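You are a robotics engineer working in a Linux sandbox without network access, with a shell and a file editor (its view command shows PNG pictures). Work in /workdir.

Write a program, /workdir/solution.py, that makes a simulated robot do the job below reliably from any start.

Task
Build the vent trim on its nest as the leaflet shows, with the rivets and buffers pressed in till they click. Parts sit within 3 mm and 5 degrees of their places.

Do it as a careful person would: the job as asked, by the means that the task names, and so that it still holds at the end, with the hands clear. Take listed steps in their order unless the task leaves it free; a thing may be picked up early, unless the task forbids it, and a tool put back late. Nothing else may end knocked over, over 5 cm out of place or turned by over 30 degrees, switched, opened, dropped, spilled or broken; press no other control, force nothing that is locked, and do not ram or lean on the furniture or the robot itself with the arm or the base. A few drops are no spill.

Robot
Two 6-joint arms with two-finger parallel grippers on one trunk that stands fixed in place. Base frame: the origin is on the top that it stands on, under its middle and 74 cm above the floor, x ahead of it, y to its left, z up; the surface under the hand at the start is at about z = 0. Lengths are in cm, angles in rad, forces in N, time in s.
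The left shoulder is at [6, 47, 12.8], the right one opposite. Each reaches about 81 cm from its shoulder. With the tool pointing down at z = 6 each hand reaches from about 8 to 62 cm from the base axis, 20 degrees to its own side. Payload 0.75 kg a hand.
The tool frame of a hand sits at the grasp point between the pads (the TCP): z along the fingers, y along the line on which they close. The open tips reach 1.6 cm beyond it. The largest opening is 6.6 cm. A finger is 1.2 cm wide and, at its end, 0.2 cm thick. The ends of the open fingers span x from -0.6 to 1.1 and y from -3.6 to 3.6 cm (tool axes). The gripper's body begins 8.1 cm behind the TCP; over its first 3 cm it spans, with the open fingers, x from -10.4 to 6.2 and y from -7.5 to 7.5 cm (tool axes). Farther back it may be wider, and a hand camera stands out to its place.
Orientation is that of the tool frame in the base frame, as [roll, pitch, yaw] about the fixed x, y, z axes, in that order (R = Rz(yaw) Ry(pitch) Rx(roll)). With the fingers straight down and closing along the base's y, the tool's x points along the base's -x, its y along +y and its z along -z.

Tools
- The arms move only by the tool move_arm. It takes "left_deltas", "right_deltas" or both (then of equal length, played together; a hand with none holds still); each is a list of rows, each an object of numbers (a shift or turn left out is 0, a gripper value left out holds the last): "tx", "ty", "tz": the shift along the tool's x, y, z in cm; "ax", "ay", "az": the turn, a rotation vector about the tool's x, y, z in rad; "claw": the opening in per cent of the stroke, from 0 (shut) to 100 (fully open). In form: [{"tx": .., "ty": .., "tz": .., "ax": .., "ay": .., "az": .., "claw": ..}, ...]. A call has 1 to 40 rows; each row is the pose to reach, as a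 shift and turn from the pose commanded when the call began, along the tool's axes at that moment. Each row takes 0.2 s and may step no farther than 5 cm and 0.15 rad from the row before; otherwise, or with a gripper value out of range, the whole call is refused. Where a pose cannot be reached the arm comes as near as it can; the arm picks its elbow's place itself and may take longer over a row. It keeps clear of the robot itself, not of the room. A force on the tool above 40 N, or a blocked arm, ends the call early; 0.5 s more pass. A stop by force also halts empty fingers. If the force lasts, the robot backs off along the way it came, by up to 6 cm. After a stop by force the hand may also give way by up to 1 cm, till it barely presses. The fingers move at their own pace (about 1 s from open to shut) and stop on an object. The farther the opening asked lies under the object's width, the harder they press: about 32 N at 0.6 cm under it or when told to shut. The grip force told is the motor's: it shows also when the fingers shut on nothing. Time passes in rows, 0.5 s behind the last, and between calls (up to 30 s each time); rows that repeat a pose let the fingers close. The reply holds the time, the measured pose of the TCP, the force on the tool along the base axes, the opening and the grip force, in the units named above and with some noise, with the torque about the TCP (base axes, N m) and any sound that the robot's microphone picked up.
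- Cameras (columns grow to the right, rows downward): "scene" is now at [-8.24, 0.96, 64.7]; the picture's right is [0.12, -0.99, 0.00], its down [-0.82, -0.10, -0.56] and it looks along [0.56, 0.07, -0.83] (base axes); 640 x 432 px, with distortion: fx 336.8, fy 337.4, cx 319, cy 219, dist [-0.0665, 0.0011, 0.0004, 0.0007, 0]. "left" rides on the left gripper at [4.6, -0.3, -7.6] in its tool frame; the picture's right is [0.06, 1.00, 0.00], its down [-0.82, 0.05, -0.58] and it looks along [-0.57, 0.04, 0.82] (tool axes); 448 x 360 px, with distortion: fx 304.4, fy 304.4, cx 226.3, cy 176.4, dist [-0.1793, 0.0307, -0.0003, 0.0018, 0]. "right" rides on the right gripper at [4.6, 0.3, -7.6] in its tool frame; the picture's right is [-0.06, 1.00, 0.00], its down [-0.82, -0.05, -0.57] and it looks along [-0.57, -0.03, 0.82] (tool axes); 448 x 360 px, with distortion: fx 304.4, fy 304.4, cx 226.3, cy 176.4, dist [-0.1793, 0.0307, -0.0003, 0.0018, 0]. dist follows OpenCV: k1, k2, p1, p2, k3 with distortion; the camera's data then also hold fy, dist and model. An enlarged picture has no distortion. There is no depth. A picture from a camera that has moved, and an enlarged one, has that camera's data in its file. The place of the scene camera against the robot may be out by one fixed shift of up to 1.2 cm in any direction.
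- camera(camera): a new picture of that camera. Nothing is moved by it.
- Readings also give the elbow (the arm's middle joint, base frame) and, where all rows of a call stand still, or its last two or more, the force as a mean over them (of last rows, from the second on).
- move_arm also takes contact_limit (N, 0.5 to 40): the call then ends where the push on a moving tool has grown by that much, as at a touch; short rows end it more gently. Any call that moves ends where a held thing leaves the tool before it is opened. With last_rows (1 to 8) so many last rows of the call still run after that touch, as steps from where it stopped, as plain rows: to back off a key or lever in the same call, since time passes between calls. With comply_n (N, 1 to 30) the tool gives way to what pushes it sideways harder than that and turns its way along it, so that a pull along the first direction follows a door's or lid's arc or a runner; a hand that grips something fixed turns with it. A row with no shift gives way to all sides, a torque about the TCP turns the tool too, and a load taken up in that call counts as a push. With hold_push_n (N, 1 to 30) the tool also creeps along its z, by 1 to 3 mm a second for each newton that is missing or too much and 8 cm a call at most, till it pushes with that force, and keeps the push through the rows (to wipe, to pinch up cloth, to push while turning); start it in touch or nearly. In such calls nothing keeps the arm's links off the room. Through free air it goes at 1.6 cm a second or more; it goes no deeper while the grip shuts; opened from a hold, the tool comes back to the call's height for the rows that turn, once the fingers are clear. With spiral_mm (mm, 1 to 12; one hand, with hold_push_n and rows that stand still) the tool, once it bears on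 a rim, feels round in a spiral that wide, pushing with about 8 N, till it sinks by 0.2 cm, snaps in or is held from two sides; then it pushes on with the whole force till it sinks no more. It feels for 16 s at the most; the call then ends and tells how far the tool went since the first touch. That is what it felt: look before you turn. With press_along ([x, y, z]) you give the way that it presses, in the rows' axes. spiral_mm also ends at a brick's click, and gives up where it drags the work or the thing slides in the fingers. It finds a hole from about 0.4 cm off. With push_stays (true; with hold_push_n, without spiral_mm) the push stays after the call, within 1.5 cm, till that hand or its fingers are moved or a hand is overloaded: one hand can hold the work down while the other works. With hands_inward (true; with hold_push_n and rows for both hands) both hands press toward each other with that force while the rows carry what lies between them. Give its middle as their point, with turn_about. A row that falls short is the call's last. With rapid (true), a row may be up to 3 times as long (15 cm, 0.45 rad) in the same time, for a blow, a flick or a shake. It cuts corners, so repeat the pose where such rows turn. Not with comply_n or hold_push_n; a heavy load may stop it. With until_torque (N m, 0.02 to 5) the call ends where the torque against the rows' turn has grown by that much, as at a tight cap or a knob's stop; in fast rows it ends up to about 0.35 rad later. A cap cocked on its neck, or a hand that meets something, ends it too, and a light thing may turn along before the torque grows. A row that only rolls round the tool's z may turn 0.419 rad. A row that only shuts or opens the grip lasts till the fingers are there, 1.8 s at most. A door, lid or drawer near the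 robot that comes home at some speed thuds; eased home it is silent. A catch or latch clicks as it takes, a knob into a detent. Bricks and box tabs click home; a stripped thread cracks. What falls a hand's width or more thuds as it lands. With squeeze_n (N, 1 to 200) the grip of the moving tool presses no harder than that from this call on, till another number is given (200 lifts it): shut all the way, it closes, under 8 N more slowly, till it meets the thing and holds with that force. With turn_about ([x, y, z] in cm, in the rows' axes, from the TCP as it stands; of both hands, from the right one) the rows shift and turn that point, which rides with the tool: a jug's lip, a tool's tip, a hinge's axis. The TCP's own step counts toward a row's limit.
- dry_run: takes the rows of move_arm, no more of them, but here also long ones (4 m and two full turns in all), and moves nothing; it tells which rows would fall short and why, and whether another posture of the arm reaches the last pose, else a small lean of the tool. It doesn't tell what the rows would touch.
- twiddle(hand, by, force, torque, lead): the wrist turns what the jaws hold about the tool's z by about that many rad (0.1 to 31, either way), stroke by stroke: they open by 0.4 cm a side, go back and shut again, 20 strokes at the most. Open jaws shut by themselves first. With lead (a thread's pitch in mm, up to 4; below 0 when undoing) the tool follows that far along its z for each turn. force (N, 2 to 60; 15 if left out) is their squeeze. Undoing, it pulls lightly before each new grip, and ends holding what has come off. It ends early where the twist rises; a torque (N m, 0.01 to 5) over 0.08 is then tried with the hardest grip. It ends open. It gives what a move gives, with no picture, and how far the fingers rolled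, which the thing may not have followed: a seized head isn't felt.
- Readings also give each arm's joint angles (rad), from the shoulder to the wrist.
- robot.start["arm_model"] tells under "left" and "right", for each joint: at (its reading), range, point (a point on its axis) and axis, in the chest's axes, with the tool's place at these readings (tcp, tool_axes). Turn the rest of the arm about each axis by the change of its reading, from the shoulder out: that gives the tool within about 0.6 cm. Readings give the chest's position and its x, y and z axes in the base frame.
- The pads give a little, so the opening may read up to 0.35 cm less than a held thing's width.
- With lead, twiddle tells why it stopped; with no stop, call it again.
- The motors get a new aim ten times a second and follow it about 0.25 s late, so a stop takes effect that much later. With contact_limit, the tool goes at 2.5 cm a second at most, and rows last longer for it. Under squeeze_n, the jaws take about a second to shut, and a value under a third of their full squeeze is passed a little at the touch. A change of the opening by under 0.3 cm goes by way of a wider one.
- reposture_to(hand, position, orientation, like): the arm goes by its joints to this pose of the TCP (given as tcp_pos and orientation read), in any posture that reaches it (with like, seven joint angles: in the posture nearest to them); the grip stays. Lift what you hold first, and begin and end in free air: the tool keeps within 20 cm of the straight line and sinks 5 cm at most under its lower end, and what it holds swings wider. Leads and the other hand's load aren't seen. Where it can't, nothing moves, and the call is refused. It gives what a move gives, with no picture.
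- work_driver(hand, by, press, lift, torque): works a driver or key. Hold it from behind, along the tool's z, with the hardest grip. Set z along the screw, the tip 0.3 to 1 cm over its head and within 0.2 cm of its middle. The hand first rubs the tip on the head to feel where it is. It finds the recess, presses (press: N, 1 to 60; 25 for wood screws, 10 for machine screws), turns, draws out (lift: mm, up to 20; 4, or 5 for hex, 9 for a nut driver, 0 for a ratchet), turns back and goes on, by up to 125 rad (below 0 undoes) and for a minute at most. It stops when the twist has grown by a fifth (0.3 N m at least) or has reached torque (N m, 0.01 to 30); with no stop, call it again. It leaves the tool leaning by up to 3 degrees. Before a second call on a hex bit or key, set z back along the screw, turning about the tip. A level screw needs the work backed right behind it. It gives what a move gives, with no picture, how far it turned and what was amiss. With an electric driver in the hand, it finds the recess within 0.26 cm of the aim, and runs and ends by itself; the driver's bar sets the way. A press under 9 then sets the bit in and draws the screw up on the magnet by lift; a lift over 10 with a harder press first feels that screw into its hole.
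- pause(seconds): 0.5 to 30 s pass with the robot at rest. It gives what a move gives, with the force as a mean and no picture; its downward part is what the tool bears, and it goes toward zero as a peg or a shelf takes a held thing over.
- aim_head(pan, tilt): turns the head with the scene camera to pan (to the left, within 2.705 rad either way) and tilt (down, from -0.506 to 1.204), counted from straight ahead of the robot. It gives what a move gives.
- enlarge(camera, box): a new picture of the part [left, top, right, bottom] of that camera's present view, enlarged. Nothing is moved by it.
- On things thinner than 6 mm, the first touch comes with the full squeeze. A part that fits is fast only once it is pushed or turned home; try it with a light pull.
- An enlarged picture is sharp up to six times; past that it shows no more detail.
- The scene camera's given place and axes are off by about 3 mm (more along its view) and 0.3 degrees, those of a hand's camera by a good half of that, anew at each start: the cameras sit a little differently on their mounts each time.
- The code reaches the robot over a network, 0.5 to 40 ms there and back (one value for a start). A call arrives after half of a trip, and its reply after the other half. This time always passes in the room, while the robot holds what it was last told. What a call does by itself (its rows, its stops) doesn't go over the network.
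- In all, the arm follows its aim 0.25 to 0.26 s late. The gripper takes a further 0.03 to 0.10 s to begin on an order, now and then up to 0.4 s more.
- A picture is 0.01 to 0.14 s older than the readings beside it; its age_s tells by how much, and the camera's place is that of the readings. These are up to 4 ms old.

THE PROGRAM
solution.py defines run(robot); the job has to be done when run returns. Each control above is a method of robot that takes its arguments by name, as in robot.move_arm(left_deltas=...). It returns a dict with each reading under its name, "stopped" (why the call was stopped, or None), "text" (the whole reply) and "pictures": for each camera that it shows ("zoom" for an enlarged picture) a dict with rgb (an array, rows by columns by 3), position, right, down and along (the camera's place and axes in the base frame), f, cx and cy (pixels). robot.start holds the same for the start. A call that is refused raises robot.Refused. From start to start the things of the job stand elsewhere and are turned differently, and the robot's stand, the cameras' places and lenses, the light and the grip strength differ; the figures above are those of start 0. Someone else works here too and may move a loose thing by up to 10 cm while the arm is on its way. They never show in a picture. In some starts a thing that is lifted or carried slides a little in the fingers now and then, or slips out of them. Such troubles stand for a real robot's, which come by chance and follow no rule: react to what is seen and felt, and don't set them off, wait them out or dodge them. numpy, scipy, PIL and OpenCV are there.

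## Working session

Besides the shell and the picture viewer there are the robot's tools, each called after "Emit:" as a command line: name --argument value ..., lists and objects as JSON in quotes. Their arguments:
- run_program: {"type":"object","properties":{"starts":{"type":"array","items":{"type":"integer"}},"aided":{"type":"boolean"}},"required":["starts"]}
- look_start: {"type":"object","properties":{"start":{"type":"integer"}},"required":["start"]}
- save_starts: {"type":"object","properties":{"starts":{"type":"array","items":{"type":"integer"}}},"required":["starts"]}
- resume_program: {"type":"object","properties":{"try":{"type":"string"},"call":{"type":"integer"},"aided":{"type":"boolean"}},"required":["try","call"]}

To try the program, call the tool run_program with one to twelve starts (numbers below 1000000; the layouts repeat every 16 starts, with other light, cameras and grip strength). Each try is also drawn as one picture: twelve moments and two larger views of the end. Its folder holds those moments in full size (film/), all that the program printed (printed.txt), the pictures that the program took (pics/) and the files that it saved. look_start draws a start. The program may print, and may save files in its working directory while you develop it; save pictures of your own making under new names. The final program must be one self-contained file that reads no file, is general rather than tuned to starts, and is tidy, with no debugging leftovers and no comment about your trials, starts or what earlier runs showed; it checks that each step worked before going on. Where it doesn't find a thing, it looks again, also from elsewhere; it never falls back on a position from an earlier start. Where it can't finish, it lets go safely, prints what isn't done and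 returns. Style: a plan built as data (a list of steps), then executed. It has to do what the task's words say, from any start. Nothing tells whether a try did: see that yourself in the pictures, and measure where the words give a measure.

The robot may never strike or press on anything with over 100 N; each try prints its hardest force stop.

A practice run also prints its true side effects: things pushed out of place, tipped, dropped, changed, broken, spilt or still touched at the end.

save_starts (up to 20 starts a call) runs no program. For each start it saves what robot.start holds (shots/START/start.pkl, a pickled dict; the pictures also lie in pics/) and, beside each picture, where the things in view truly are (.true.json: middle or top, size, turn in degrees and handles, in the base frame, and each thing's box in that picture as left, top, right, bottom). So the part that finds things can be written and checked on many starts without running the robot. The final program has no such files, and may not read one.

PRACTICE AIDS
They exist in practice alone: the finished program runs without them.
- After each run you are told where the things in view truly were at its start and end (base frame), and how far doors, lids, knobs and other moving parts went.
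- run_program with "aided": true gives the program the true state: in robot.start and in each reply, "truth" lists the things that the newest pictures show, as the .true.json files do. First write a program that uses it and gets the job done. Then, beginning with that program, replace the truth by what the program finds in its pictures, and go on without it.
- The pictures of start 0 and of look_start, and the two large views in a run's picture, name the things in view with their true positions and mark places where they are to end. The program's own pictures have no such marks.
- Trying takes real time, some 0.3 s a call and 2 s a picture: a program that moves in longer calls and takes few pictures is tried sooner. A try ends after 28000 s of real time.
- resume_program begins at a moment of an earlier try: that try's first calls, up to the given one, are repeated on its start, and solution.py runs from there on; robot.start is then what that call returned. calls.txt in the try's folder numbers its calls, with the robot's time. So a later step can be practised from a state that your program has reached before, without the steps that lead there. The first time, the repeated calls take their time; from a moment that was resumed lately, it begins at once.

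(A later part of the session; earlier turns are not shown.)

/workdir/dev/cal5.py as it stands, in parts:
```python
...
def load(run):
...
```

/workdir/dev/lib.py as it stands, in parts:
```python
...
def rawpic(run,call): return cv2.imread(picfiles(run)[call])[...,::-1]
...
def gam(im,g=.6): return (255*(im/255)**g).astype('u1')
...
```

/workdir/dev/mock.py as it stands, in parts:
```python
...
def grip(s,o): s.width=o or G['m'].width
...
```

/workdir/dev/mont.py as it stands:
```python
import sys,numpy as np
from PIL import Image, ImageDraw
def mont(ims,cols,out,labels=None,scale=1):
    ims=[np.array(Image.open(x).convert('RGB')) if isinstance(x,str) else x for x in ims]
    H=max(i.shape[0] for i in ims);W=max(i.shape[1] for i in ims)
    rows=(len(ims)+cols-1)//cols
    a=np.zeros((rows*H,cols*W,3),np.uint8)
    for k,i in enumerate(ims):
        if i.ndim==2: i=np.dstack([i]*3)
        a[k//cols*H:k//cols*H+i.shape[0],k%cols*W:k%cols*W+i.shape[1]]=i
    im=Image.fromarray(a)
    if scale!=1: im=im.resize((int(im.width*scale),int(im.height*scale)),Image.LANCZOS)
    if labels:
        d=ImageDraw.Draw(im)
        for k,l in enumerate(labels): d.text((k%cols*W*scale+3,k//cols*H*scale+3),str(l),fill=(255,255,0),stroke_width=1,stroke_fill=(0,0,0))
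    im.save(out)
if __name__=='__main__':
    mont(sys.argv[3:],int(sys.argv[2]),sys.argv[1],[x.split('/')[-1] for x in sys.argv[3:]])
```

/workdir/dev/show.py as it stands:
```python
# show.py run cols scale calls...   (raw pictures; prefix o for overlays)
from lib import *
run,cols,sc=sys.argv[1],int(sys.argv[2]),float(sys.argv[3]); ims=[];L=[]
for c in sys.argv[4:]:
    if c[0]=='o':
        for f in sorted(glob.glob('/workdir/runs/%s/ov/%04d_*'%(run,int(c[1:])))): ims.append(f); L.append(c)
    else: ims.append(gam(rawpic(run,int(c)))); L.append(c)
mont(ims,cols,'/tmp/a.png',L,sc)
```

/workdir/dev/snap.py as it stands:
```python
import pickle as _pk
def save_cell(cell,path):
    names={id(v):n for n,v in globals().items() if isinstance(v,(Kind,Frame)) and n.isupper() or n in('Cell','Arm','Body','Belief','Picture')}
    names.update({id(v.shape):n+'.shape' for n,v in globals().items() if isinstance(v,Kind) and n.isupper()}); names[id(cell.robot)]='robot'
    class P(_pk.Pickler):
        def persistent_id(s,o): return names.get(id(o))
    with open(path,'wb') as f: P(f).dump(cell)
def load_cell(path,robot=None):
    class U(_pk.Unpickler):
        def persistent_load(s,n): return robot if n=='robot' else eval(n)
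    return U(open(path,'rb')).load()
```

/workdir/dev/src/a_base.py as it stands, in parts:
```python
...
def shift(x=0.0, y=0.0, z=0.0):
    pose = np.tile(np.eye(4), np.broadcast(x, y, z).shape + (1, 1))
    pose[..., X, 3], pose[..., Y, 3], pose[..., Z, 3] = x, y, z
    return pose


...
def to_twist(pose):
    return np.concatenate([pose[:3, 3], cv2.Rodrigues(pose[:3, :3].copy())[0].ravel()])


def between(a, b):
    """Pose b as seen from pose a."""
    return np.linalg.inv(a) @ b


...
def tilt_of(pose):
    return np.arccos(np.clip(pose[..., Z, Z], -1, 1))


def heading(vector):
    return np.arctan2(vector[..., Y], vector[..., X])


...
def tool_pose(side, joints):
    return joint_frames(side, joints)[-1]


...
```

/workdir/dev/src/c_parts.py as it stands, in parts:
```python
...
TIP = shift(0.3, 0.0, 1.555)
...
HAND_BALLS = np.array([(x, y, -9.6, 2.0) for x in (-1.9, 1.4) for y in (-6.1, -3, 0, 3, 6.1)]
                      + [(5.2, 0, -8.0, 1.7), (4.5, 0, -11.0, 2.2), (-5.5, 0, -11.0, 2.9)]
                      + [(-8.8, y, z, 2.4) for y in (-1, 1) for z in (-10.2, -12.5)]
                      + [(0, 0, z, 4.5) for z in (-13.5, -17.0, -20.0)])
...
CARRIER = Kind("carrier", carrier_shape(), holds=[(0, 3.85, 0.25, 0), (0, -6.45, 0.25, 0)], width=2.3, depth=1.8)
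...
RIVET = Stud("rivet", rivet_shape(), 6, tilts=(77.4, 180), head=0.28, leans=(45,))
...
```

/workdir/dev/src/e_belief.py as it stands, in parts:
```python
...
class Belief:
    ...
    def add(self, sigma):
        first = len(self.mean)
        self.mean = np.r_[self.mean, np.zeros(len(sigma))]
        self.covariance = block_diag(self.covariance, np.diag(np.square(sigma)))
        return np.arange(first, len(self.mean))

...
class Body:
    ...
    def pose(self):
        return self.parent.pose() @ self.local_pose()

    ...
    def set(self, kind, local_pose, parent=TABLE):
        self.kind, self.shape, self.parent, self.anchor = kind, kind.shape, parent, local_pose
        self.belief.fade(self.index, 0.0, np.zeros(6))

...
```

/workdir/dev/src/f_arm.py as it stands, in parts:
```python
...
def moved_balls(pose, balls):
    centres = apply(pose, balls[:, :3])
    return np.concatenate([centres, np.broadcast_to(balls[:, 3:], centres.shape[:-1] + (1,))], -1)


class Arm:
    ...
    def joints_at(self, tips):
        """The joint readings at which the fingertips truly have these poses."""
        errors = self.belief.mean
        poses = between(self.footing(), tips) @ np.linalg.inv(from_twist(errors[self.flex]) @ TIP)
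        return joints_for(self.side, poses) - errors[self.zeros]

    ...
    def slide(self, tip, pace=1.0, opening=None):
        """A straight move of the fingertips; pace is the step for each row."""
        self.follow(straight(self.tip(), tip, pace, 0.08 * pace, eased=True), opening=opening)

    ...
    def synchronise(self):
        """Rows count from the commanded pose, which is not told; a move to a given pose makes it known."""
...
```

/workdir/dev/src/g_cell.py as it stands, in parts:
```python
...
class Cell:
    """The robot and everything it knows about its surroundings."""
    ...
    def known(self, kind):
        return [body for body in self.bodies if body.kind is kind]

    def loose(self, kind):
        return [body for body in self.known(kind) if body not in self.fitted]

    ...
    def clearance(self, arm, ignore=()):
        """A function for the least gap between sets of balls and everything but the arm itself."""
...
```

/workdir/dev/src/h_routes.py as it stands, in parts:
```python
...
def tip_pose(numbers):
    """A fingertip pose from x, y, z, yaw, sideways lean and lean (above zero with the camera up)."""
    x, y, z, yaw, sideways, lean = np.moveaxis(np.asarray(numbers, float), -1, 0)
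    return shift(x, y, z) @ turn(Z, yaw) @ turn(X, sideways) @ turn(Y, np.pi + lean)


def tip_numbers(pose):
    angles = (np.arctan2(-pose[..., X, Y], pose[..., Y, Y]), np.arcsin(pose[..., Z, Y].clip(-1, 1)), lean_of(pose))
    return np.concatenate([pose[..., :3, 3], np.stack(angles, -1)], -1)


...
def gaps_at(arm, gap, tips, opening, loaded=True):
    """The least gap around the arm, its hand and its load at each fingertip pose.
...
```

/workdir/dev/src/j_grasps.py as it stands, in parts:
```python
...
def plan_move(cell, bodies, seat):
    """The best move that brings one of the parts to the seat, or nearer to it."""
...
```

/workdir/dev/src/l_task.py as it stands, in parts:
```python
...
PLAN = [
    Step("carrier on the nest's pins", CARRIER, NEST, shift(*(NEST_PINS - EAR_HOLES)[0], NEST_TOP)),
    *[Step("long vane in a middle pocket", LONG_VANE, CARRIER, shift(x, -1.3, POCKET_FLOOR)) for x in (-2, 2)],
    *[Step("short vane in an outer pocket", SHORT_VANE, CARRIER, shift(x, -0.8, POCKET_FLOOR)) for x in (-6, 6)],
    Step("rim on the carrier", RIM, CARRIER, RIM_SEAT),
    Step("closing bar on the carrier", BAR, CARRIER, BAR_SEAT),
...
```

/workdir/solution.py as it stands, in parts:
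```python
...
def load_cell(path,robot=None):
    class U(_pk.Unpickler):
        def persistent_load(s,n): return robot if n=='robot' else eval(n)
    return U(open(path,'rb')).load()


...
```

```bash
cd /workdir/dev; export OMP_NUM_THREADS=1 OPENBLAS_NUM_THREADS=1; cat src/d_vision.py src/e_belief.py; cat > t.py <<'E'
from lib import *
ims=[];L=[]
for r,cs in (('019_start54',(118,119)),('019_start61',(116,117,132,133)),('019_start62',(116,117))):
    for c in cs: ims.append(gam(rawpic(r,c))); L.append(r[-2:]+' %d'%c)
mont(ims,4,'/tmp/a.png',L,.8)
E
python3 t.py; df -h /workdir | tail -1; du -sh ../runs
```

```text
# ------------------------------------------------------------------ fitting shapes to pictures

Fit = namedtuple("Fit", "twist information support seen surprise")


class Picture:
    """A picture with its lens model; points are given in the camera's frame."""

    def __init__(self, data):
        self.rgb = np.asarray(data["rgb"], np.float32)
        self.size = np.array(self.rgb.shape[1::-1])
        self.focal = np.array([data["f"], data.get("fy", data["f"])])
        self.centre = np.array([data["cx"], data["cy"]])
        self.distortion = np.array(data.get("dist", np.zeros(5)), float)
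        left, _, right = np.linalg.svd(np.c_[data["right"], data["down"], data["along"]])
        self.read_pose = shift(*data["position"])
        self.read_pose[:3, :3] = left @ right

    def project(self, points):
        flat = points[..., :2] / np.maximum(points[..., 2:], 1e-3)
        square = np.minimum((flat ** 2).sum(-1, keepdims=True), 2.5)
        k1, k2, p1, p2 = self.distortion[:4]
        scale = 1 + k1 * square + k2 * square ** 2 + 2 * flat.clip(-2, 2) @ [[p2], [p1]]
        return (flat * scale + square * [p2, p1]) * self.focal + self.centre

    def rays(self, pixels):
        flat = ((np.array(pixels, float) - self.centre) / self.focal).reshape(-1, 1, 2)
        flat = (cv2.undistortPoints(flat, np.eye(3), self.distortion) if len(flat) else flat).reshape(-1, 2)
        return np.c_[flat, np.ones(len(flat))]

    def on_level(self, camera, pixels, level):
        """Where the rays through pixels meet a level plane, for a camera at that pose."""
        rays = self.rays(pixels) @ camera[:3, :3].T
        return camera[:3, 3] + rays * (level - camera[Z, 3]) / np.minimum(rays[:, 2:], -0.01)

    def shows(self, pixels, border=4):
        return ((pixels > border) & (pixels < self.size - 1 - border)).all(-1)

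    @cached_property
    def smooth(self):
        return cv2.GaussianBlur(self.rgb, (0, 0), 0.9)

    @cached_property
    def grain(self):
        """The brightness slope that noise alone gives."""
        return 0.15 + 1.5 * np.median(np.abs(self.smooth[:, 2:] - self.smooth[:, :-2])[::3, ::3]) / 2

    @cached_property
    def edge_map(self):
        """Thin sharp edges; the two channels hold twice the angle of their normal."""
        def slopes(image):
            return (cv2.Sobel(image, -1, 1, 0) + 1j * cv2.Sobel(image, -1, 0, 1)) / 8

        fine = (slopes(self.smooth) ** 2).mean(-1)
        wide = np.abs((slopes(cv2.GaussianBlur(self.rgb, (0, 0), 3.0)) ** 2).mean(-1))
        slope = np.sqrt(fine)
        strength = (np.abs(slope) - 1.15 * np.sqrt(wide)) / self.grain
        thin = cv2.Canny(np.int16(50 * slope.real), np.int16(50 * slope.imag),
                         75 * self.grain, 125 * self.grain, L2gradient=True) > 0
        edges = thin * np.clip(strength / 2.5 - 0.2, 0, 1) * fine / (np.abs(fine) + 1e-9)
        return np.dstack([edges.real, edges.imag]).astype(np.float32)

    def nearest_edges(self, pixels, normals, reach):
        """Offset along each normal to the best edge within reach, and how clear that edge is."""
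        steps = np.arange(-np.ceil(reach.max()) - 6, np.ceil(reach.max()) + 7)
        lines = pixels[:, None] + steps[:, None] * normals[:, None]
        along = normals[:, None, ::-1] * [1, -1]
        profiles = [sample(self.smooth, lines + side * along) for side in (-1.5, 0, 1.5)]
        profile, drift = np.mean(profiles, 0), length(profiles[2] - profiles[0])[:, 5:-5] / (3 * np.sqrt(3))
        slope = length(profile[:, 5:-3] - profile[:, 3:-5]) / (2 * np.sqrt(3))
        wide = length(profile[:, 8:] - profile[:, :-8]) / (8 * np.sqrt(3))
        before, peak, after = slope[:, :-2], slope[:, 1:-1], slope[:, 2:]
        aligned = (peak > before) & (peak >= after) & (drift < 0.5 * peak + 0.5 * self.grain)
        strength = aligned * np.maximum(peak - 1.15 * wide[:, 1:-1], 0) / self.grain
        offset = steps[5:-5] + 0.5 * (after - before) / np.maximum(2 * peak - before - after, 1e-6)
        merit = np.sqrt(strength) * np.exp(-(offset / reach[:, None]) ** 2)
        best = np.arange(len(pixels)), merit.argmax(1)
        return offset[best].clip(steps[0], steps[-1]), np.clip(strength[best] / 1.2 - 0.4, 0, 1)


def sample(image, pixels):
    return cv2.remap(image, pixels.astype(np.float32), None, cv2.INTER_LINEAR, borderMode=cv2.BORDER_REPLICATE)


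class Contour:
    """The visible outline of a shape in a picture, and how a small twist of the shape moves it."""
    MOST_POINTS = 450

    def __init__(self, picture, shape, pose, hidden=None):
        eye = np.linalg.inv(pose)[:3, 3]
        point, tangent, outward, weight = shape.outline(eye)
        keep = np.flatnonzero(picture.shows(picture.project(apply(pose, point))))
        stride = max(1, round(len(keep) / self.MOST_POINTS))
        keep = keep[::stride]
        clear = point[keep] + 0.06 * outward[keep] + 0.25 * unit(eye - point[keep])
        keep = keep[~shape.hides(clear, eye)]
        if hidden:
            keep = keep[~hidden(apply(pose, point[keep]))]
        point, tangent, outward, self.weight = point[keep], tangent[keep], outward[keep], weight[keep]
        self.seen = self.weight.sum() * stride * EDGE_STEP
        self.pixels = picture.project(apply(pose, point))
        moves = [tangent, outward, *np.eye(3), *[np.cross(axis, point) for axis in np.eye(3)]]
        flows = (picture.project(apply(pose, [point + 1e-3 * move for move in moves])) - self.pixels).transpose(1, 2, 0) * 1e3
        self.normals, self.flow = unit(flows[:, ::-1, 0] * [1, -1]), flows[..., 2:]
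        self.slope = np.einsum("ni,nij->nj", self.normals, self.flow)
        self.noise = shape.softness * np.hypot(0.45, 0.018 * picture.focal[0] / length(eye - point))
        silhouette = np.abs(((eye - point) * outward).sum(1)) < 1e-6
        self.swell = silhouette * np.sign((flows[..., 1] * self.normals).sum(1)) * 1.5 * self.noise

    def stiffness(self):
        """The mean square of the outline's shift in pixels, as a quadratic form of the twist."""
        return self.slope.T @ (self.weight[:, None] * self.slope) / self.weight.sum()

    def importance(self):
        """Weights that favour edges of a rare direction, such as the ends of a long part."""
        common = self.normals.T @ (self.weight[:, None] * self.normals) / self.weight.sum()
        rarity = (self.normals @ np.linalg.inv(common + 0.05 * np.eye(2)) * self.normals).sum(1)
        return self.weight * rarity / (self.weight @ rarity)


def rough_twist(picture, contour, spread):
    """The twist within the spread that lays the contour on edges best, by an annealed random search."""
    random = np.random.default_rng(0)
    prior, stiffness = np.linalg.inv(spread), contour.stiffness()
    few = slice(None, None, 1 + len(contour.pixels) // 250)
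    pixels, flow, weight = contour.pixels[few], contour.flow[few], contour.importance()[few]
    angle = 2 * heading(contour.normals[few])
    wanted = np.c_[np.cos(angle), np.sin(angle)].astype(np.float32)
    finest = max(1.3, 1.3 * np.median(contour.noise))
    widest = np.clip(0.3 * np.sqrt(np.trace(stiffness @ spread)), finest, 3 * finest + 3)
    twists = random.normal(size=(1500, 6)) @ np.linalg.cholesky(spread).T * np.linspace(0, 1.8, 1500)[:, None] ** 0.5
    for blur in np.geomspace(widest, finest, 4):
        field = cv2.GaussianBlur(picture.edge_map, (0, 0), blur) * np.float32(2.5 * blur)
        for step in (0.8, 0.5, 0.3):
            places = pixels + (twists @ flow.reshape(-1, 6).T).reshape(len(twists), -1, 2)
            match = np.einsum("tni,ni->tn", sample(field, places), wanted).clip(0, 1) @ weight / weight.sum()
            best = twists[np.argsort(0.004 * ((twists @ prior) * twists).sum(1) - match)[:40]]
            scatter = np.linalg.cholesky(np.linalg.inv(4 * prior + stiffness / (step * blur) ** 2))
            twists = np.r_[best, np.repeat(best, 7, 0) + random.normal(size=(280, 6)) @ scatter.T]
    return twists[0]


def fit_shape(picture, shape, pose, spread, hidden):
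    """Fits a shape, expected at a pose in the camera's frame with a covariance, to the picture.

    Glare and rounded edges make an outline swell or shrink; that is fitted too, as a seventh unknown.
    """
    state, prior = np.zeros(7), block_diag(np.linalg.inv(spread), 1.0)
    contour = Contour(picture, shape, pose, hidden)
    if len(contour.pixels) >= 15 and np.trace(contour.stiffness() @ spread) > np.median(contour.noise) ** 2:
        state[:6] = rough_twist(picture, contour, spread)
    for reach in (5.0, 3.5, 3.0):
        contour = Contour(picture, shape, pose @ from_twist(state[:6]), hidden)
        if len(contour.pixels) < 15:
            return Fit(state[:6], np.zeros((6, 6)), 0.0, 0.0, 0.0)
        offset, clarity = picture.nearest_edges(contour.pixels, contour.normals, reach * contour.noise)
        offset, slope = offset - contour.swell * state[6], np.c_[contour.slope, contour.swell]
        independent = np.clip(contour.seen / 0.6, 4, 12) / contour.weight.sum()
        for _ in range(4):
            agreement = clarity * np.exp(-(offset / (0.8 * reach * contour.noise)) ** 2)
            weighted = slope.T * (independent * contour.weight * agreement / contour.noise ** 2)
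            certainty = weighted @ slope + prior
            step = np.linalg.solve(certainty, weighted @ offset - prior @ state)
            state, offset = state + step, offset - slope @ step
    twist, prior = state[:6], prior[:6, :6]
    information = np.linalg.inv(np.linalg.inv(certainty)[:6, :6]) - prior
    support = np.average(agreement, weights=contour.weight * contour.importance())
    return Fit(twist, information, support, contour.seen, twist @ prior @ twist)


def sweep(picture, camera, kind, rest, centre, reach, count, mask=True):
    """The best poses for a thing that rests, turned any way, within reach of a centre.

    The picture's edges and the shape's outline are both cast on a level plane and correlated.
    """
    shape = kind.shape
    points = apply(rest, shape.edges[:, 0])
    radius, level = length(points[:, :2]).max(), centre[Z] + 0.8 * points[:, Z].max()
    cell = max(0.08, radius / 40, np.max(reach) / 150)
    span = np.ceil(np.broadcast_to(reach, 2) / cell).astype(int)
    half = span + int((radius + 1.5) / cell)
    size = [fft.next_fast_len(2 * cells + 1) for cells in half]

    def cast(pixels, normals, weights, origin):
        places = picture.on_level(camera, pixels, level) - centre
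        steps = picture.on_level(camera, pixels + normals[:, ::-1] * [1, -1], level) - centre - places
        cells = np.rint(places[:, :2] / cell).astype(int)
        keep = (np.abs(cells) <= half).all(1)
        grid = np.zeros(size, np.complex64)
        np.add.at(grid, tuple((cells[keep] + origin).T), (np.exp(2j * heading(steps)) * weights * length(steps))[keep])
        return grid / np.float32(cell)

    rows, columns = np.nonzero(picture.edge_map.any(-1) & mask)
    edges = picture.edge_map[rows, columns]
    normals = np.c_[np.cos(heading(edges) / 2), np.sin(heading(edges) / 2)]
    field = 3 * ndimage.gaussian_filter(cast(np.c_[columns, rows], normals, length(edges), half), 1.1)
    field = fft.fft2(field / np.maximum(np.abs(field), 1))
    found = []
    alike = len(kind.symmetries) if abs(rest[Z, Z]) > 0.99 else 1
    for yaw in np.arange(0, 2 * np.pi / alike, 2.2 * cell / radius):
        pose = shift(*centre) @ turn(Z, yaw) @ rest
        contour = Contour(picture, shape, between(camera, pose))
        if len(contour.pixels) >= 15:
            template = cast(contour.pixels, contour.normals, contour.importance(), half - span)
            scores = fft.ifft2(field * fft.fft2(template).conj()).real[:2 * span[X] + 1, :2 * span[Y] + 1]
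            best = np.unravel_index(scores.argmax(), scores.shape)
            found.append((scores[best] / np.abs(template).sum(), shift(*(best - span) * cell) @ pose))
    poses = []
    for score, pose in sorted(found, key=lambda item: -item[0]):
        corners = apply(pose, shape.corners)
        if all(length(corners - apply(other, shape.corners)).max() > 10 * cell for _, other in poses):
            poses.append((score, pose))
    return poses[:count]
# ------------------------------------------------------------------ what is known, and how well


class Belief:
    """A Kalman filter over all unknown errors. A frame is anything with pose() and unknowns()."""

    def __init__(self):
        self.mean, self.covariance = np.zeros(0), np.zeros((0, 0))

    def add(self, sigma):
        first = len(self.mean)
        self.mean = np.r_[self.mean, np.zeros(len(sigma))]
        self.covariance = block_diag(self.covariance, np.diag(np.square(sigma)))
        return np.arange(first, len(self.mean))

    def relate(self, base, frame):
        """The frame's pose in the base frame, and its twist for a change of each unknown."""
        poses = base.pose(), frame.pose()
        pose, slope = between(*poses), np.zeros((6, len(self.mean)))
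        for which, moved in enumerate((base, frame)):
            for i in moved.unknowns():
                self.mean[i] += 1e-3
                nudged = (moved.pose(), poses[1]) if which == 0 else (poses[0], moved.pose())
                self.mean[i] -= 1e-3
                change = between(pose, between(*nudged))
                spin = (change - change.T)[[2, 0, 1], [1, 2, 0]] / 2
                slope[:, i] += np.r_[change[:3, 3], spin] * 1e3
        return pose, slope

    def spread(self, slope):
        return slope @ self.covariance @ slope.T

    def update(self, slope, spread, fit):
        """Takes in a fit that was made with this spread as its prior."""
        gain = self.covariance @ slope.T @ np.linalg.inv(spread)
        remaining = np.linalg.inv(np.linalg.inv(spread) + fit.information)
        self.mean += gain @ fit.twist
        self.covariance -= gain @ (spread - remaining) @ gain.T
        self.covariance = (self.covariance + self.covariance.T) / 2

    def redefine(self, index, slope):
        """Makes these unknowns zero-mean errors that follow the present ones by the given slope."""
        self.mean[index] = 0
        self.covariance[index] = slope @ self.covariance
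        self.covariance[:, index] = self.covariance @ slope.T

    def loosen(self, index, covariance):
        self.covariance[np.ix_(index, index)] += covariance

    def fade(self, index, kept, sigma):
        self.mean[index] *= kept
        self.covariance[index] *= kept
        self.covariance[:, index] *= kept
        self.loosen(index, np.diag(np.square(sigma)) * (1 - kept ** 2))


class Frame:
    """A frame given by a function for its pose and the unknowns which that function reads."""

    def __init__(self, pose, index=()):
        self.pose, self.index = pose, index

    def unknowns(self):
        return self.index


TABLE = Frame(shift)


class Body:
    """A thing whose pose is followed; it rests on the table, on another body or in a hand."""

    def __init__(self, belief):
        self.belief, self.index = belief, belief.add(np.zeros(6))
        self.kind, self.shape, self.parent, self.anchor = None, None, TABLE, np.eye(4)

    def local_pose(self):
        return self.anchor @ from_twist(self.belief.mean[self.index])

    def pose(self):
        return self.parent.pose() @ self.local_pose()

    def centre(self):
        return apply(self.pose(), self.shape.corners).mean(0)

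    def unknowns(self):
        return [*self.parent.unknowns(), *self.index]

    def set(self, kind, local_pose, parent=TABLE):
        self.kind, self.shape, self.parent, self.anchor = kind, kind.shape, parent, local_pose
        self.belief.fade(self.index, 0.0, np.zeros(6))

    def hand_to(self, parent):
        self.anchor, slope = self.belief.relate(parent, self)
        self.parent = parent
        self.belief.redefine(self.index, slope)

    def fold(self):
        self.anchor = self.local_pose()
        self.belief.mean[self.index] = 0

    def leeway(self, sigma):
        """The covariance of its twist for shifts and turns of these sizes along its parent's axes.

        A turn counts as the way that it moves the body's far end.
        """
        turned = self.local_pose()[:3, :3]
        axes = block_diag(turned, turned / length(self.shape.corners).max())
        return axes.T @ np.diag(np.square(sigma)) @ axes

    def loosen(self, sigma):
        self.belief.loosen(self.index, self.leeway(sigma))
/dev/vda        252G   11G   71G  14% /
9.2G	../runs
```

View /tmp/a.png

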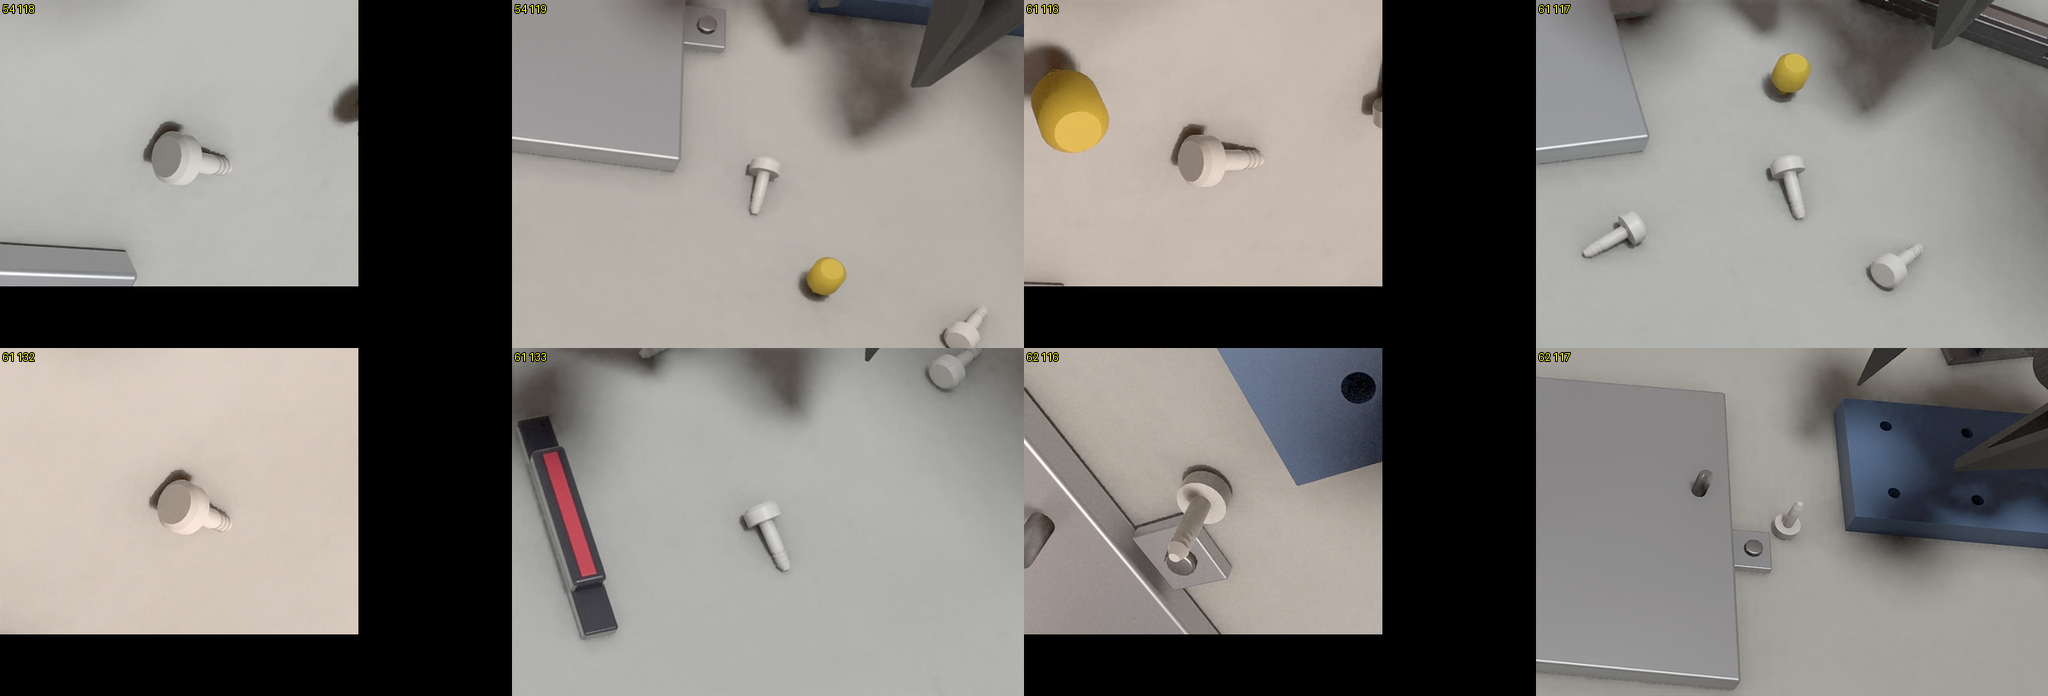

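```bash
cd /workdir/dev; export OMP_NUM_THREADS=1 OPENBLAS_NUM_THREADS=1; cat > t.py <<'E'
from lib import *
for r,c,(u,v) in (('019_start54',118,(210,198)),('019_start61',116,(210,200)),('019_start61',132,(218,200)),('019_start62',116,(220,195))):
    im=rawpic(r,c); print(r,c,im[v,u],im[v+60,u+80],im[v-70,u])
E
python3 t.py; grep -n "TEXT" ../runs/019_start62/out.txt | grep -v snap | head -8 | cut -c1-420; grep -n "^\[56[0-9] \|^\[57[0-7] " ../runs/019_start62/out.txt | cut -c1-200 | head -40
```

```text
019_start54 118 [86 82 77] [152 150 145] [148 147 142]
019_start61 116 [97 81 71] [171 152 139] [164 147 133]
019_start61 132 [119 101  89] [187 168 152] [189 171 154]
019_start62 116 [70 61 54] [150 137 126] [143 131 120]
1185:[572 948/1250]    TEXT right hand out of reach, approached as far as the arm can: row 16 (row 16: the arm would meet the robot's body; short by 1.3 cm and 0.105 rad)
1194:[575 971/1286]    TEXT right hand out of reach, approached as far as the arm can: row 3 (row 3: the arm would meet the robot's body; short by 0.7 cm and 0.035 rad)
1908:[1365 1856/2720]    TEXT right hand out of reach, approached as far as the arm can: row 15 (row 15: the arm would meet the robot's body; short by 1.1 cm and 0.07 rad)
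2614:[2147 2639/3979]    TEXT right hand out of reach, approached as far as the arm can: row 16 (row 16: the arm would meet the robot's body; short by 1.1 cm and 0.087 rad)
3318:[2927 3593/5468]    TEXT right hand out of reach, approached as far as the arm can: row 15 (row 15: the arm would meet the robot's body; short by 1.3 cm and 0.105 rad)
4022:[3707 4300/6501]    TEXT right hand out of reach, approached as far as the arm can: row 15 (row 15: the arm would meet the robot's body; short by 1.2 cm and 0.087 rad)
4710:[4471 4964/7461]    TEXT right hand out of reach, approached as far as the arm can: row 16 (row 16: the arm would meet the robot's body; short by 1.7 cm and 0.14 rad)
5413:[5250 5659/8524]    TEXT right hand out of reach, approached as far as the arm can: row 15 (row 15: the arm would meet the robot's body; short by 0.8 cm and 0.07 rad)
1161:[560 902/1181]    see l rivet23 sup 0.99 seen 6 chi 0.9 d [ 0.   -0.03 -0.  ] [35.24  6.78  3.63] tilt 1.1 yaw -15.2 | err [-0.08  0.48  0.03] tilt 0
1162:[560 902/1181]   examined rivet 0.99 [35.24  6.78  3.63] tilt 1.1 yaw -15.2 | err [-0.08  0.48  0.03] tilt 0
1163:[560 902/1181]   misfit rivet 0.07 0.17
1164:[561 905/1182]   move l 6 to [35.27  6.79  4.73] lean -0 miss [-0.04  0.11  0.  ] 2.4 mrad F [-1.7  2.4 -1.5] w 0.0
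1165:[562 907/1183]   move l 3 to [35.27  6.79  4.73] lean -0 miss [ 0.05 -0.04 -0.1 ] 0.3 mrad F [ 1.2 -3.6 -0.1] w 0.0
1166:[563 909/1186]    TEXT heard: snap
1167:[563 909/1186]   move l 8 to [35.27  6.79  4.17] lean -0 miss [ 0.05 -0.03  0.08] 5.7 mrad F [ 1.5 -2.8 -0.2] w 0.0
1168:[564 911/1190]   move l 3 to [35.27  6.79  4.17] lean -0 miss [0.01 0.04 0.08] 2.0 mrad F [ 0.9 -1.4  2.7] w 0.0
1169:[565 913/1192]   move l 7 to [35.27  6.83  7.75] lean -0 miss [-0.12  0.21  0.04] 3.3 mrad F [-1.   1.2 -0.3] w 0.0
1170:[566 913/1193]    see l carrier3 sup 0.88 seen 16 chi 0.7 d [ 0.01 -0.01 -0.  ] [32.11 -3.52  1.22] tilt 0.1 yaw -89.7 | err [-0.08  0.47  0.02] tilt 0
1171:[567 913/1195]    see s carrier3 sup 0.90 seen 48 chi 0.1 d [-0. -0. -0.] [32.11 -3.52  1.22] tilt 0.1 yaw -89.7 | err [-0.08  0.47  0.02] tilt 0
1172:[568 913/1196]    see r carrier3 sup 0.66 seen 30 chi 0.1 d [-0. -0.  0.] [32.11 -3.52  1.22] tilt 0.1 yaw -89.7 | err [-0.08  0.47  0.02] tilt 0
1173:[568 913/1196]    see l rivet23 sup 0.94 seen 6 chi 1.1 d [ 0.02 -0.01 -0.04] [35.25  6.77  3.59] tilt 1.2 yaw -14.1 | err [-0.16  0.48  0.09] tilt 0
1174:[568 913/1196]    see s rivet23 sup 0.91 seen 6 chi 0.9 d [-0.    0.   -0.07] [35.25  6.78  3.52] tilt 1.4 yaw -14.4 | err [-0.17  0.48  0.02] tilt 0
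1175:[568 913/1196]    see r rivet23 sup 0.99 seen 6 chi 0.2 d [ 0.01 -0.   -0.  ] [35.25  6.78  3.52] tilt 1.3 yaw -15.5 | err [-0.16  0.47  0.02] tilt 0
1176:[568 913/1196]   examined rivet 0.94 [35.25  6.78  3.52] tilt 1.3 yaw -15.5 | err [-0.16  0.47  0.02] tilt 0
1177:[568 913/1196] ===== rivet in the rim
1178:[568 913/1196]   misfit rivet 0.06 0.05
1179:[568 913/1196] ===== rivet in the closing bar
1180:[568 913/1229] == plan rivet cost 7.8 right w 1.4 lean 41 at [ 16.08 -38.4    0.68] tilt 77.4 yaw -16.4 
1181:[568 913/1229] == pick
1182:[569 937/1242]    sync l moved [ 0.05 -0.11  0.1 ] 24.0s sag [ 0.  1. -1.  0. -0. -1.]
1183:[570 943/1247]   move l 26 to [27. 47. 24.] lean -14 miss [ 0.01  0.04 -0.02] 4.4 mrad F [1.2 0.1 0. ] w 6.6
1184:[571 944/1247]    sync r moved [ 0.01  0.   -0.  ] 0.8s sag [-1. -1. -0.  1.  1. -1.]
1185:[572 948/1250]    TEXT right hand out of reach, approached as far as the arm can: row 16 (row 16: the arm would meet the robot's body; short by 1.3 cm and 0.105 rad)
1186:[573 948/1250]    sync r moved [ 0.01 -0.03 -0.02] 0.8s sag [0. 0. 0. 0. 0. 0.]
1187:[573 948/1250] TROUBLE the arm fell short
1188:[573 948/1250]   move r 19 to [ 16.18 -38.43   4.05] lean 41 miss [ 1.65 -1.32  2.98] 315.8 mrad F [-1.5 -0.6 -0.4] w 2.81
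1189:[573 948/1250] == recover
1190:[573 948/1250] ===== rivet in the closing bar
1191:[573 948/1273] == plan rivet cost 10.3 right w 1.4 lean 41 at [ 16.08 -38.4    0.68] tilt 77.4 yaw -16.4 
1192:[573 948/1273] == pick
1193:[574 970/1285]    sync r moved [0.1  0.05 0.05] 21.6s sag [0. 0. 0. 0. 0. 0.]
1194:[575 971/1286]    TEXT right hand out of reach, approached as far as the arm can: row 3 (row 3: the arm would meet the robot's body; short by 0.7 cm and 0.035 rad)
1195:[576 972/1287]    sync r moved [-0.03  0.   -0.04] 0.7s sag [0. 0. 0. 0. 0. 0.]
1196:[576 972/1287] TROUBLE the arm fell short
1197:[576 972/1287]   move r 5 to [ 16.18 -38.43   4.05] lean 41 miss [ 0.5  -0.43  3.04] 82.4 mrad F [-2.3 -0.1 -1. ] w 2.81
1198:[576 972/1287] == recover
1199:[576 972/1287] ===== rivet in the closing bar
1200:[576 972/1287] == inspect
```

```bash
cd /workdir/dev; export OMP_NUM_THREADS=1 OPENBLAS_NUM_THREADS=1; cat p6.py; sed -n 60,122p src/a_base.py; cat > t.py <<'E'
from lib import *
cell=load_cell('../runs/019_start62/snap/568.pkl')
for b in cell.bodies: print(b.kind.name,b.pose()[:3,3],np.degrees(tilt_of(b.pose())).round(),np.degrees(heading(b.pose()[:3,2] if tilt_of(b.pose())>.3 else b.pose()[:3,0])).round(),b in cell.fitted)
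st=PLAN[11]; m=plan_move(cell,cell.loose(RIVET),cell.known(CARRIER)[0].pose()@st.seat)
g=m.body.pose()@m.grasp; print(m.cost,m.arm.side,tip_numbers(g),m.arm.joints_at(g), cell.belief.mean[m.arm.zeros])
gap=cell.clearance(m.arm,[m.body,*cell.arms.values()])
for z in (0,1.8,3.5,7): print(z,gaps_at(m.arm,gap,(shift(z=z)@g)[None],2.8), moved_balls(tool_pose('right',m.arm.joints_at(shift(z=z)@g)),HAND_BALLS)[[0,4,10,11,13,14,15,16,17,18,19]].round(1).tolist() if z==3.5 else '')
M=pickle.load(open('../runs/019_start62/dbg.pkl','rb'))['moves']
for mv in M:
    if mv['call'] in (573,576,1366,2148,2928): print(mv['call'],mv['q'],mv['want'],tip_numbers(tool_pose('right',mv['q'])))
E
python3 t.py; python3 show.py 019_start62 2 1.5 1 | tail -1
```

```text
def run(robot):
    import pickle
    cell=Cell(robot); find_large(cell,cell.look('scene'),NEST); cell.fitted+=cell.known(NEST)
    for a in cell.arms.values(): park(a); a.synchronise()
    rng=np.random.default_rng(int(robot.start['left_tcp_pos'][0]*100)); out=[]
    for arm in cell.arms.values():
        n=0
        while n<220:
            sy=np.sign(SHOULDER[arm.side][1])
            if rng.random()<.7: r,a=rng.uniform(8,30),rng.uniform(-2.2,1.5); x,y=6+r*np.cos(a),sy*(47+r*np.sin(a))
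            else: x,y=rng.uniform(-2,20),sy*rng.uniform(-8,20)
            T=tip_pose([x,y,rng.choice([.5,4,10]),rng.uniform(-3.14,3.14),rng.choice([0,0,.3,-.3]),rng.uniform(-.9,.74)])
            if not np.isfinite(strain(arm,T[None])[0]): continue
            B=arm_balls(arm,T[None],3.0)[0]; g=(cdist(B[:,:3],STAND_BALLS[:,:3])-B[:,3:]-STAND_BALLS[:,3]).min()
            if not -1<g<9: continue
            cmd=arm.aim(arm.joints_at(T)); tips=tool_pose(arm.side,np.linspace(arm.joints,joints_for(arm.side,cmd),5)[1:])
            rows=[dict(zip(("tx","ty","tz","ax","ay","az"),to_twist(between(arm.command,p)).tolist())) for p in tips]
            try: t=robot.dry_run(**{arm.side+'_deltas':rows})['text']
            except robot.Refused as e: t='REFUSED '+str(e)
            out.append((arm.side,cmd,g,t)); n+=1
    pickle.dump(out,open('dry.pkl','wb'))
    return np.linalg.norm(vectors, axis=-1)


def unit(vectors):
    return vectors / (length(vectors)[..., None] + 1e-12)


def tilt_of(pose):
    return np.arccos(np.clip(pose[..., Z, Z], -1, 1))


def heading(vector):
    return np.arctan2(vector[..., Y], vector[..., X])


# ------------------------------------------------------------------ arm kinematics

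SHOULDER = {"left": np.array([6.0, 47.0, 12.8]), "right": np.array([6.0, -47.0, 12.8])}
UPPER_ARM, ELBOW_OFFSET, FOREARM, HAND = 30.0, 5.955, 30.0, 19.98
JOINT_AXES = (Z, Y, Y, Z, Y, Z)
JOINT_LOW = np.array([-2.6, -1.5, 0.45, -2.6, 0.25, -2.95])
JOINT_HIGH = np.array([2.6, 1.19, 3.0, 2.6, 2.13, 2.95])


def joint_frames(side, joints):
    """The frames of the six joints; the last one is the tool's."""
    links = (SHOULDER[side], 0, (ELBOW_OFFSET, 0, UPPER_ARM), (0, 0, FOREARM), 0, (0, 0, HAND))
    frames = [np.eye(4)]
    for i, (axis, link) in enumerate(zip(JOINT_AXES, links)):
        step = turn(axis, joints[..., i])
        step[..., :3, 3] = link
        frames.append(frames[-1] @ step)
    return frames[1:]


def tool_pose(side, joints):
    return joint_frames(side, joints)[-1]


def tool_jacobian(side, joints, point=None):
    """Shift of a point on the tool and turn of the tool for each joint, in base axes."""
    frames = joint_frames(side, joints)
    point = frames[-1][:3, 3] if point is None else point
    axes = np.array([frame[:3, axis] for frame, axis in zip(frames, JOINT_AXES)])
    return np.c_[np.cross(axes, point - np.array(frames)[:, :3, 3]), axes].T


def joints_for(side, pose):
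    """Elbow-up joint angles for tool poses; NaN where they are out of reach."""
    wrist = pose[..., :3, 3] - HAND * pose[..., :3, Z] - SHOULDER[side]
    out, up, span = length(wrist[..., :2]), wrist[..., Z], length(wrist)
    upper = np.hypot(UPPER_ARM, ELBOW_OFFSET)
    cosine = (upper ** 2 + span ** 2 - FOREARM ** 2) / (2 * upper * span)
    lean = np.arctan2(out, up) - np.arccos(np.where(np.abs(cosine) <= 1, cosine, np.nan))
    forearm = np.arctan2(out - upper * np.sin(lean), up - upper * np.cos(lean))
    waist, shoulder = heading(wrist), lean - np.arctan2(ELBOW_OFFSET, UPPER_ARM)
    rest = np.swapaxes(turn(Z, waist) @ turn(Y, forearm), -1, -2) @ pose
    return np.stack([waist, shoulder, forearm - shoulder, heading(rest[..., Z]), tilt_of(rest),
                     np.arctan2(rest[..., Z, Y], -rest[..., Z, X])], -1)


def joint_margin(joints):
    return np.nan_to_num(np.minimum(joints - JOINT_LOW, JOINT_HIGH - joints).min(-1), nan=-1.0)
nest [31.739 -3.569 -0.011] 0.0 -90.0 True
leaflet [53.346 -9.261  0.013] 0.0 -87.0 False
rivet holder [ 37.07  -33.545   0.005] 0.0 -90.0 False
carrier [32.114 -3.525  1.224] 0.0 -90.0 True
rim [30.783 -3.494  2.408] 0.0 -90.0 True
closing bar [35.928 -3.557  2.386] 1.0 90.0 True
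short vane [31.399 -9.718  1.695] 0.0 -90.0 True
long vane [30.881 -5.5    1.726] 0.0 91.0 True
long vane [30.812 -1.541  1.704] 0.0 91.0 True
short vane [31.261  2.48   1.75 ] 0.0 -90.0 True
rivet [25.723  0.42   3.472] 3.0 16.0 True
buffer [ 34.811 -47.047   1.101] 0.0 13.0 False
buffer [ 59.534 -42.037   1.107] 0.0 -2.0 False
rivet [25.755 -7.579  3.503] 1.0 31.0 True
rivet [ 16.077 -38.404   0.679] 77.0 -16.0 False
rivet [35.251  6.777  3.519] 1.0 -16.0 True
rivet [ 35.368 -13.817   3.509] 1.0 107.0 True
7.807886831413727 right [ 16.18  -38.434   0.552  -0.286   0.      0.722] [0.157 0.081 2.518 0.349 1.205 0.226] [ 0.016  0.001  0.001 -0.032  0.022  0.017]
0 [0.216] 
1.8 [0.386] 
3.5 [0.445] [[22.7, -47.1, 10.7, 2.0], [26.5, -35.5, 11.2, 2.0], [18.5, -39.4, 14.3, 1.7], [20.8, -40.3, 16.2, 2.2], [29.7, -43.9, 6.9, 2.4], [31.1, -44.4, 8.6, 2.4], [30.3, -42.0, 6.9, 2.4], [31.7, -42.5, 8.7, 2.4], [25.6, -41.8, 15.1, 4.5], [27.7, -42.6, 17.8, 4.5], [29.6, -43.3, 20.1, 4.5]]
7 [1.44] 
573 [ 0.269 -0.183  2.412  0.19   1.441  0.214] [ 0.157 -0.046  2.49   0.336  1.352  0.276] [ 18.751 -39.617   8.055  -0.032   0.038   0.555]
576 [ 0.184 -0.15   2.436  0.291  1.472  0.29 ] [ 0.157 -0.046  2.49   0.336  1.352  0.276] [ 17.781 -38.997   8.005  -0.242   0.041   0.669]
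1366 [ 0.269 -0.228  2.434  0.186  1.412  0.235] [ 0.181 -0.106  2.513  0.324  1.317  0.304] [ 18.721 -39.707   8.095  -0.05    0.037   0.504]
2148 [ 0.26  -0.177  2.407  0.199  1.447  0.224] [ 0.158 -0.046  2.49   0.336  1.352  0.275] [ 18.851 -39.527   8.125  -0.054   0.039   0.563]
2928 [ 0.282 -0.242  2.434  0.176  1.414  0.221] [ 0.181 -0.107  2.514  0.324  1.317  0.304] [ 18.681 -39.727   8.265  -0.018   0.04    0.49 ]
```

View /tmp/a.png

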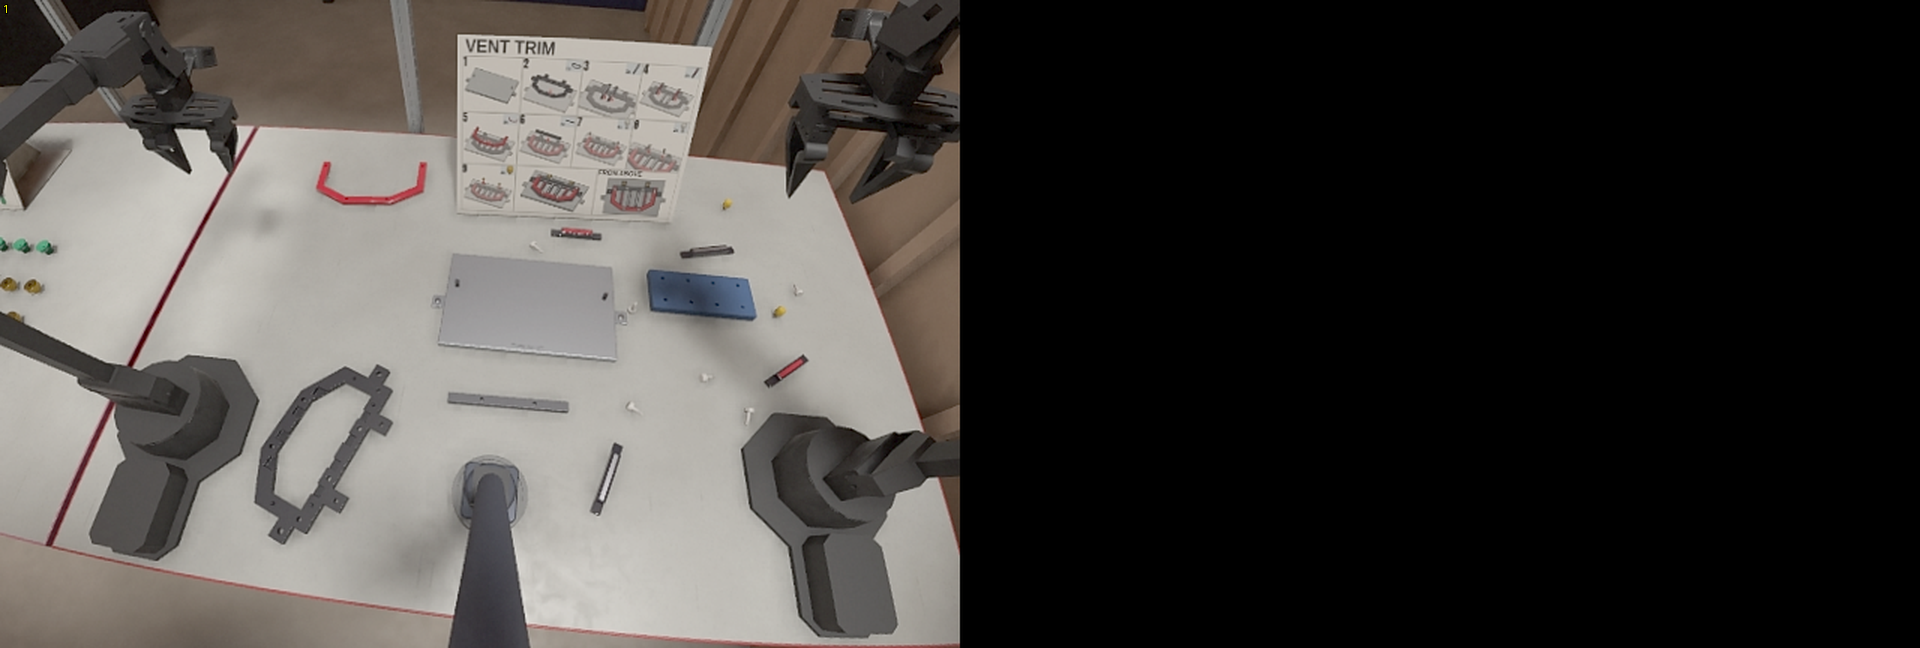

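```bash
cd /workdir/dev; cat build.py; ls ../runs/*/dry.pkl; python3 - <<'E'
import pickle,glob
D=pickle.load(open(sorted(glob.glob('/workdir/runs/*/dry.pkl'))[-1],'rb'))
seen=set()
for d in D:
    k=d[3][:40]
    if k not in seen: seen.add(k); print(d[3][:500])
    if len(seen)>4: break
E
cat > p7.py <<'E'
def run(robot):
    import pickle
    cell=Cell(robot); arm=cell.arms['right']; out=[]
    arm.synchronise(); arm.slide(tip_pose([27,-35,20,0,0,0.2]),3.0); arm.synchronise()
    for opening in (6.6,2.1,0.0):
        arm.grip(opening)
        for a in (0.7,):
          for z in (0.5,4,8):
            for yaw in a+np.radians([0,-30,-60,-90,30,60,90,180]):
                for lean in (-0.7,0,0.35,0.7):
                    if abs(yaw-a)<1.2 and lean<0 or abs(yaw-a)>3 and lean>0: continue
                    rs=np.arange(19,9.1,-.25)
                    T=tip_pose([(6+r*np.cos(a),-47+r*np.sin(a),z,yaw,0,lean) for r in rs])
                    rows=[dict(zip(("tx","ty","tz","ax","ay","az"),to_twist(between(arm.command,p@np.linalg.inv(TIP))).tolist())) for p in T]
                    try: t=robot.dry_run(right_deltas=rows)['text']
                    except robot.Refused as e: t='REFUSED '+str(e)
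                    out.append((opening,a,z,yaw,lean,T,t)); pickle.dump(out,open('dry2.pkl','wb'))
E
python3 build.py p7.py
```

```text
import glob,sys
def source(extra=()):
    return '\n\n'.join(open(f).read() for f in sorted(glob.glob('/workdir/dev/src/*.py'))+list(extra))
if __name__=='__main__':
    s=source(sys.argv[1:]); compile(s,'solution.py','exec'); open('/workdir/solution.py','w').write(s); print(s.count('\n'),'lines')
../runs/017_start0/dry.pkl
every row is in reach
left hand would fall short: row 3, 4 (row 3: joint 6 at its end (1 is at the shoulder); short by 2.8 cm and 1.902 rad; another posture of the arm reaches the last pose)
left hand would fall short: row 4 (row 4: joint 6 at its end (1 is at the shoulder); short by 2.6 cm and 1.71 rad; another posture of the arm reaches the last pose)
right hand would fall short: row 4 (row 4: joint 6 at its end (1 is at the shoulder); short by 0.6 cm and 0.663 rad; another posture of the arm reaches the last pose)
right hand would fall short: row 3, 4 (row 3: joint 6 at its end (1 is at the shoulder); short by 3.0 cm and 1.92 rad; another posture of the arm reaches the last pose)
2027 lines
```

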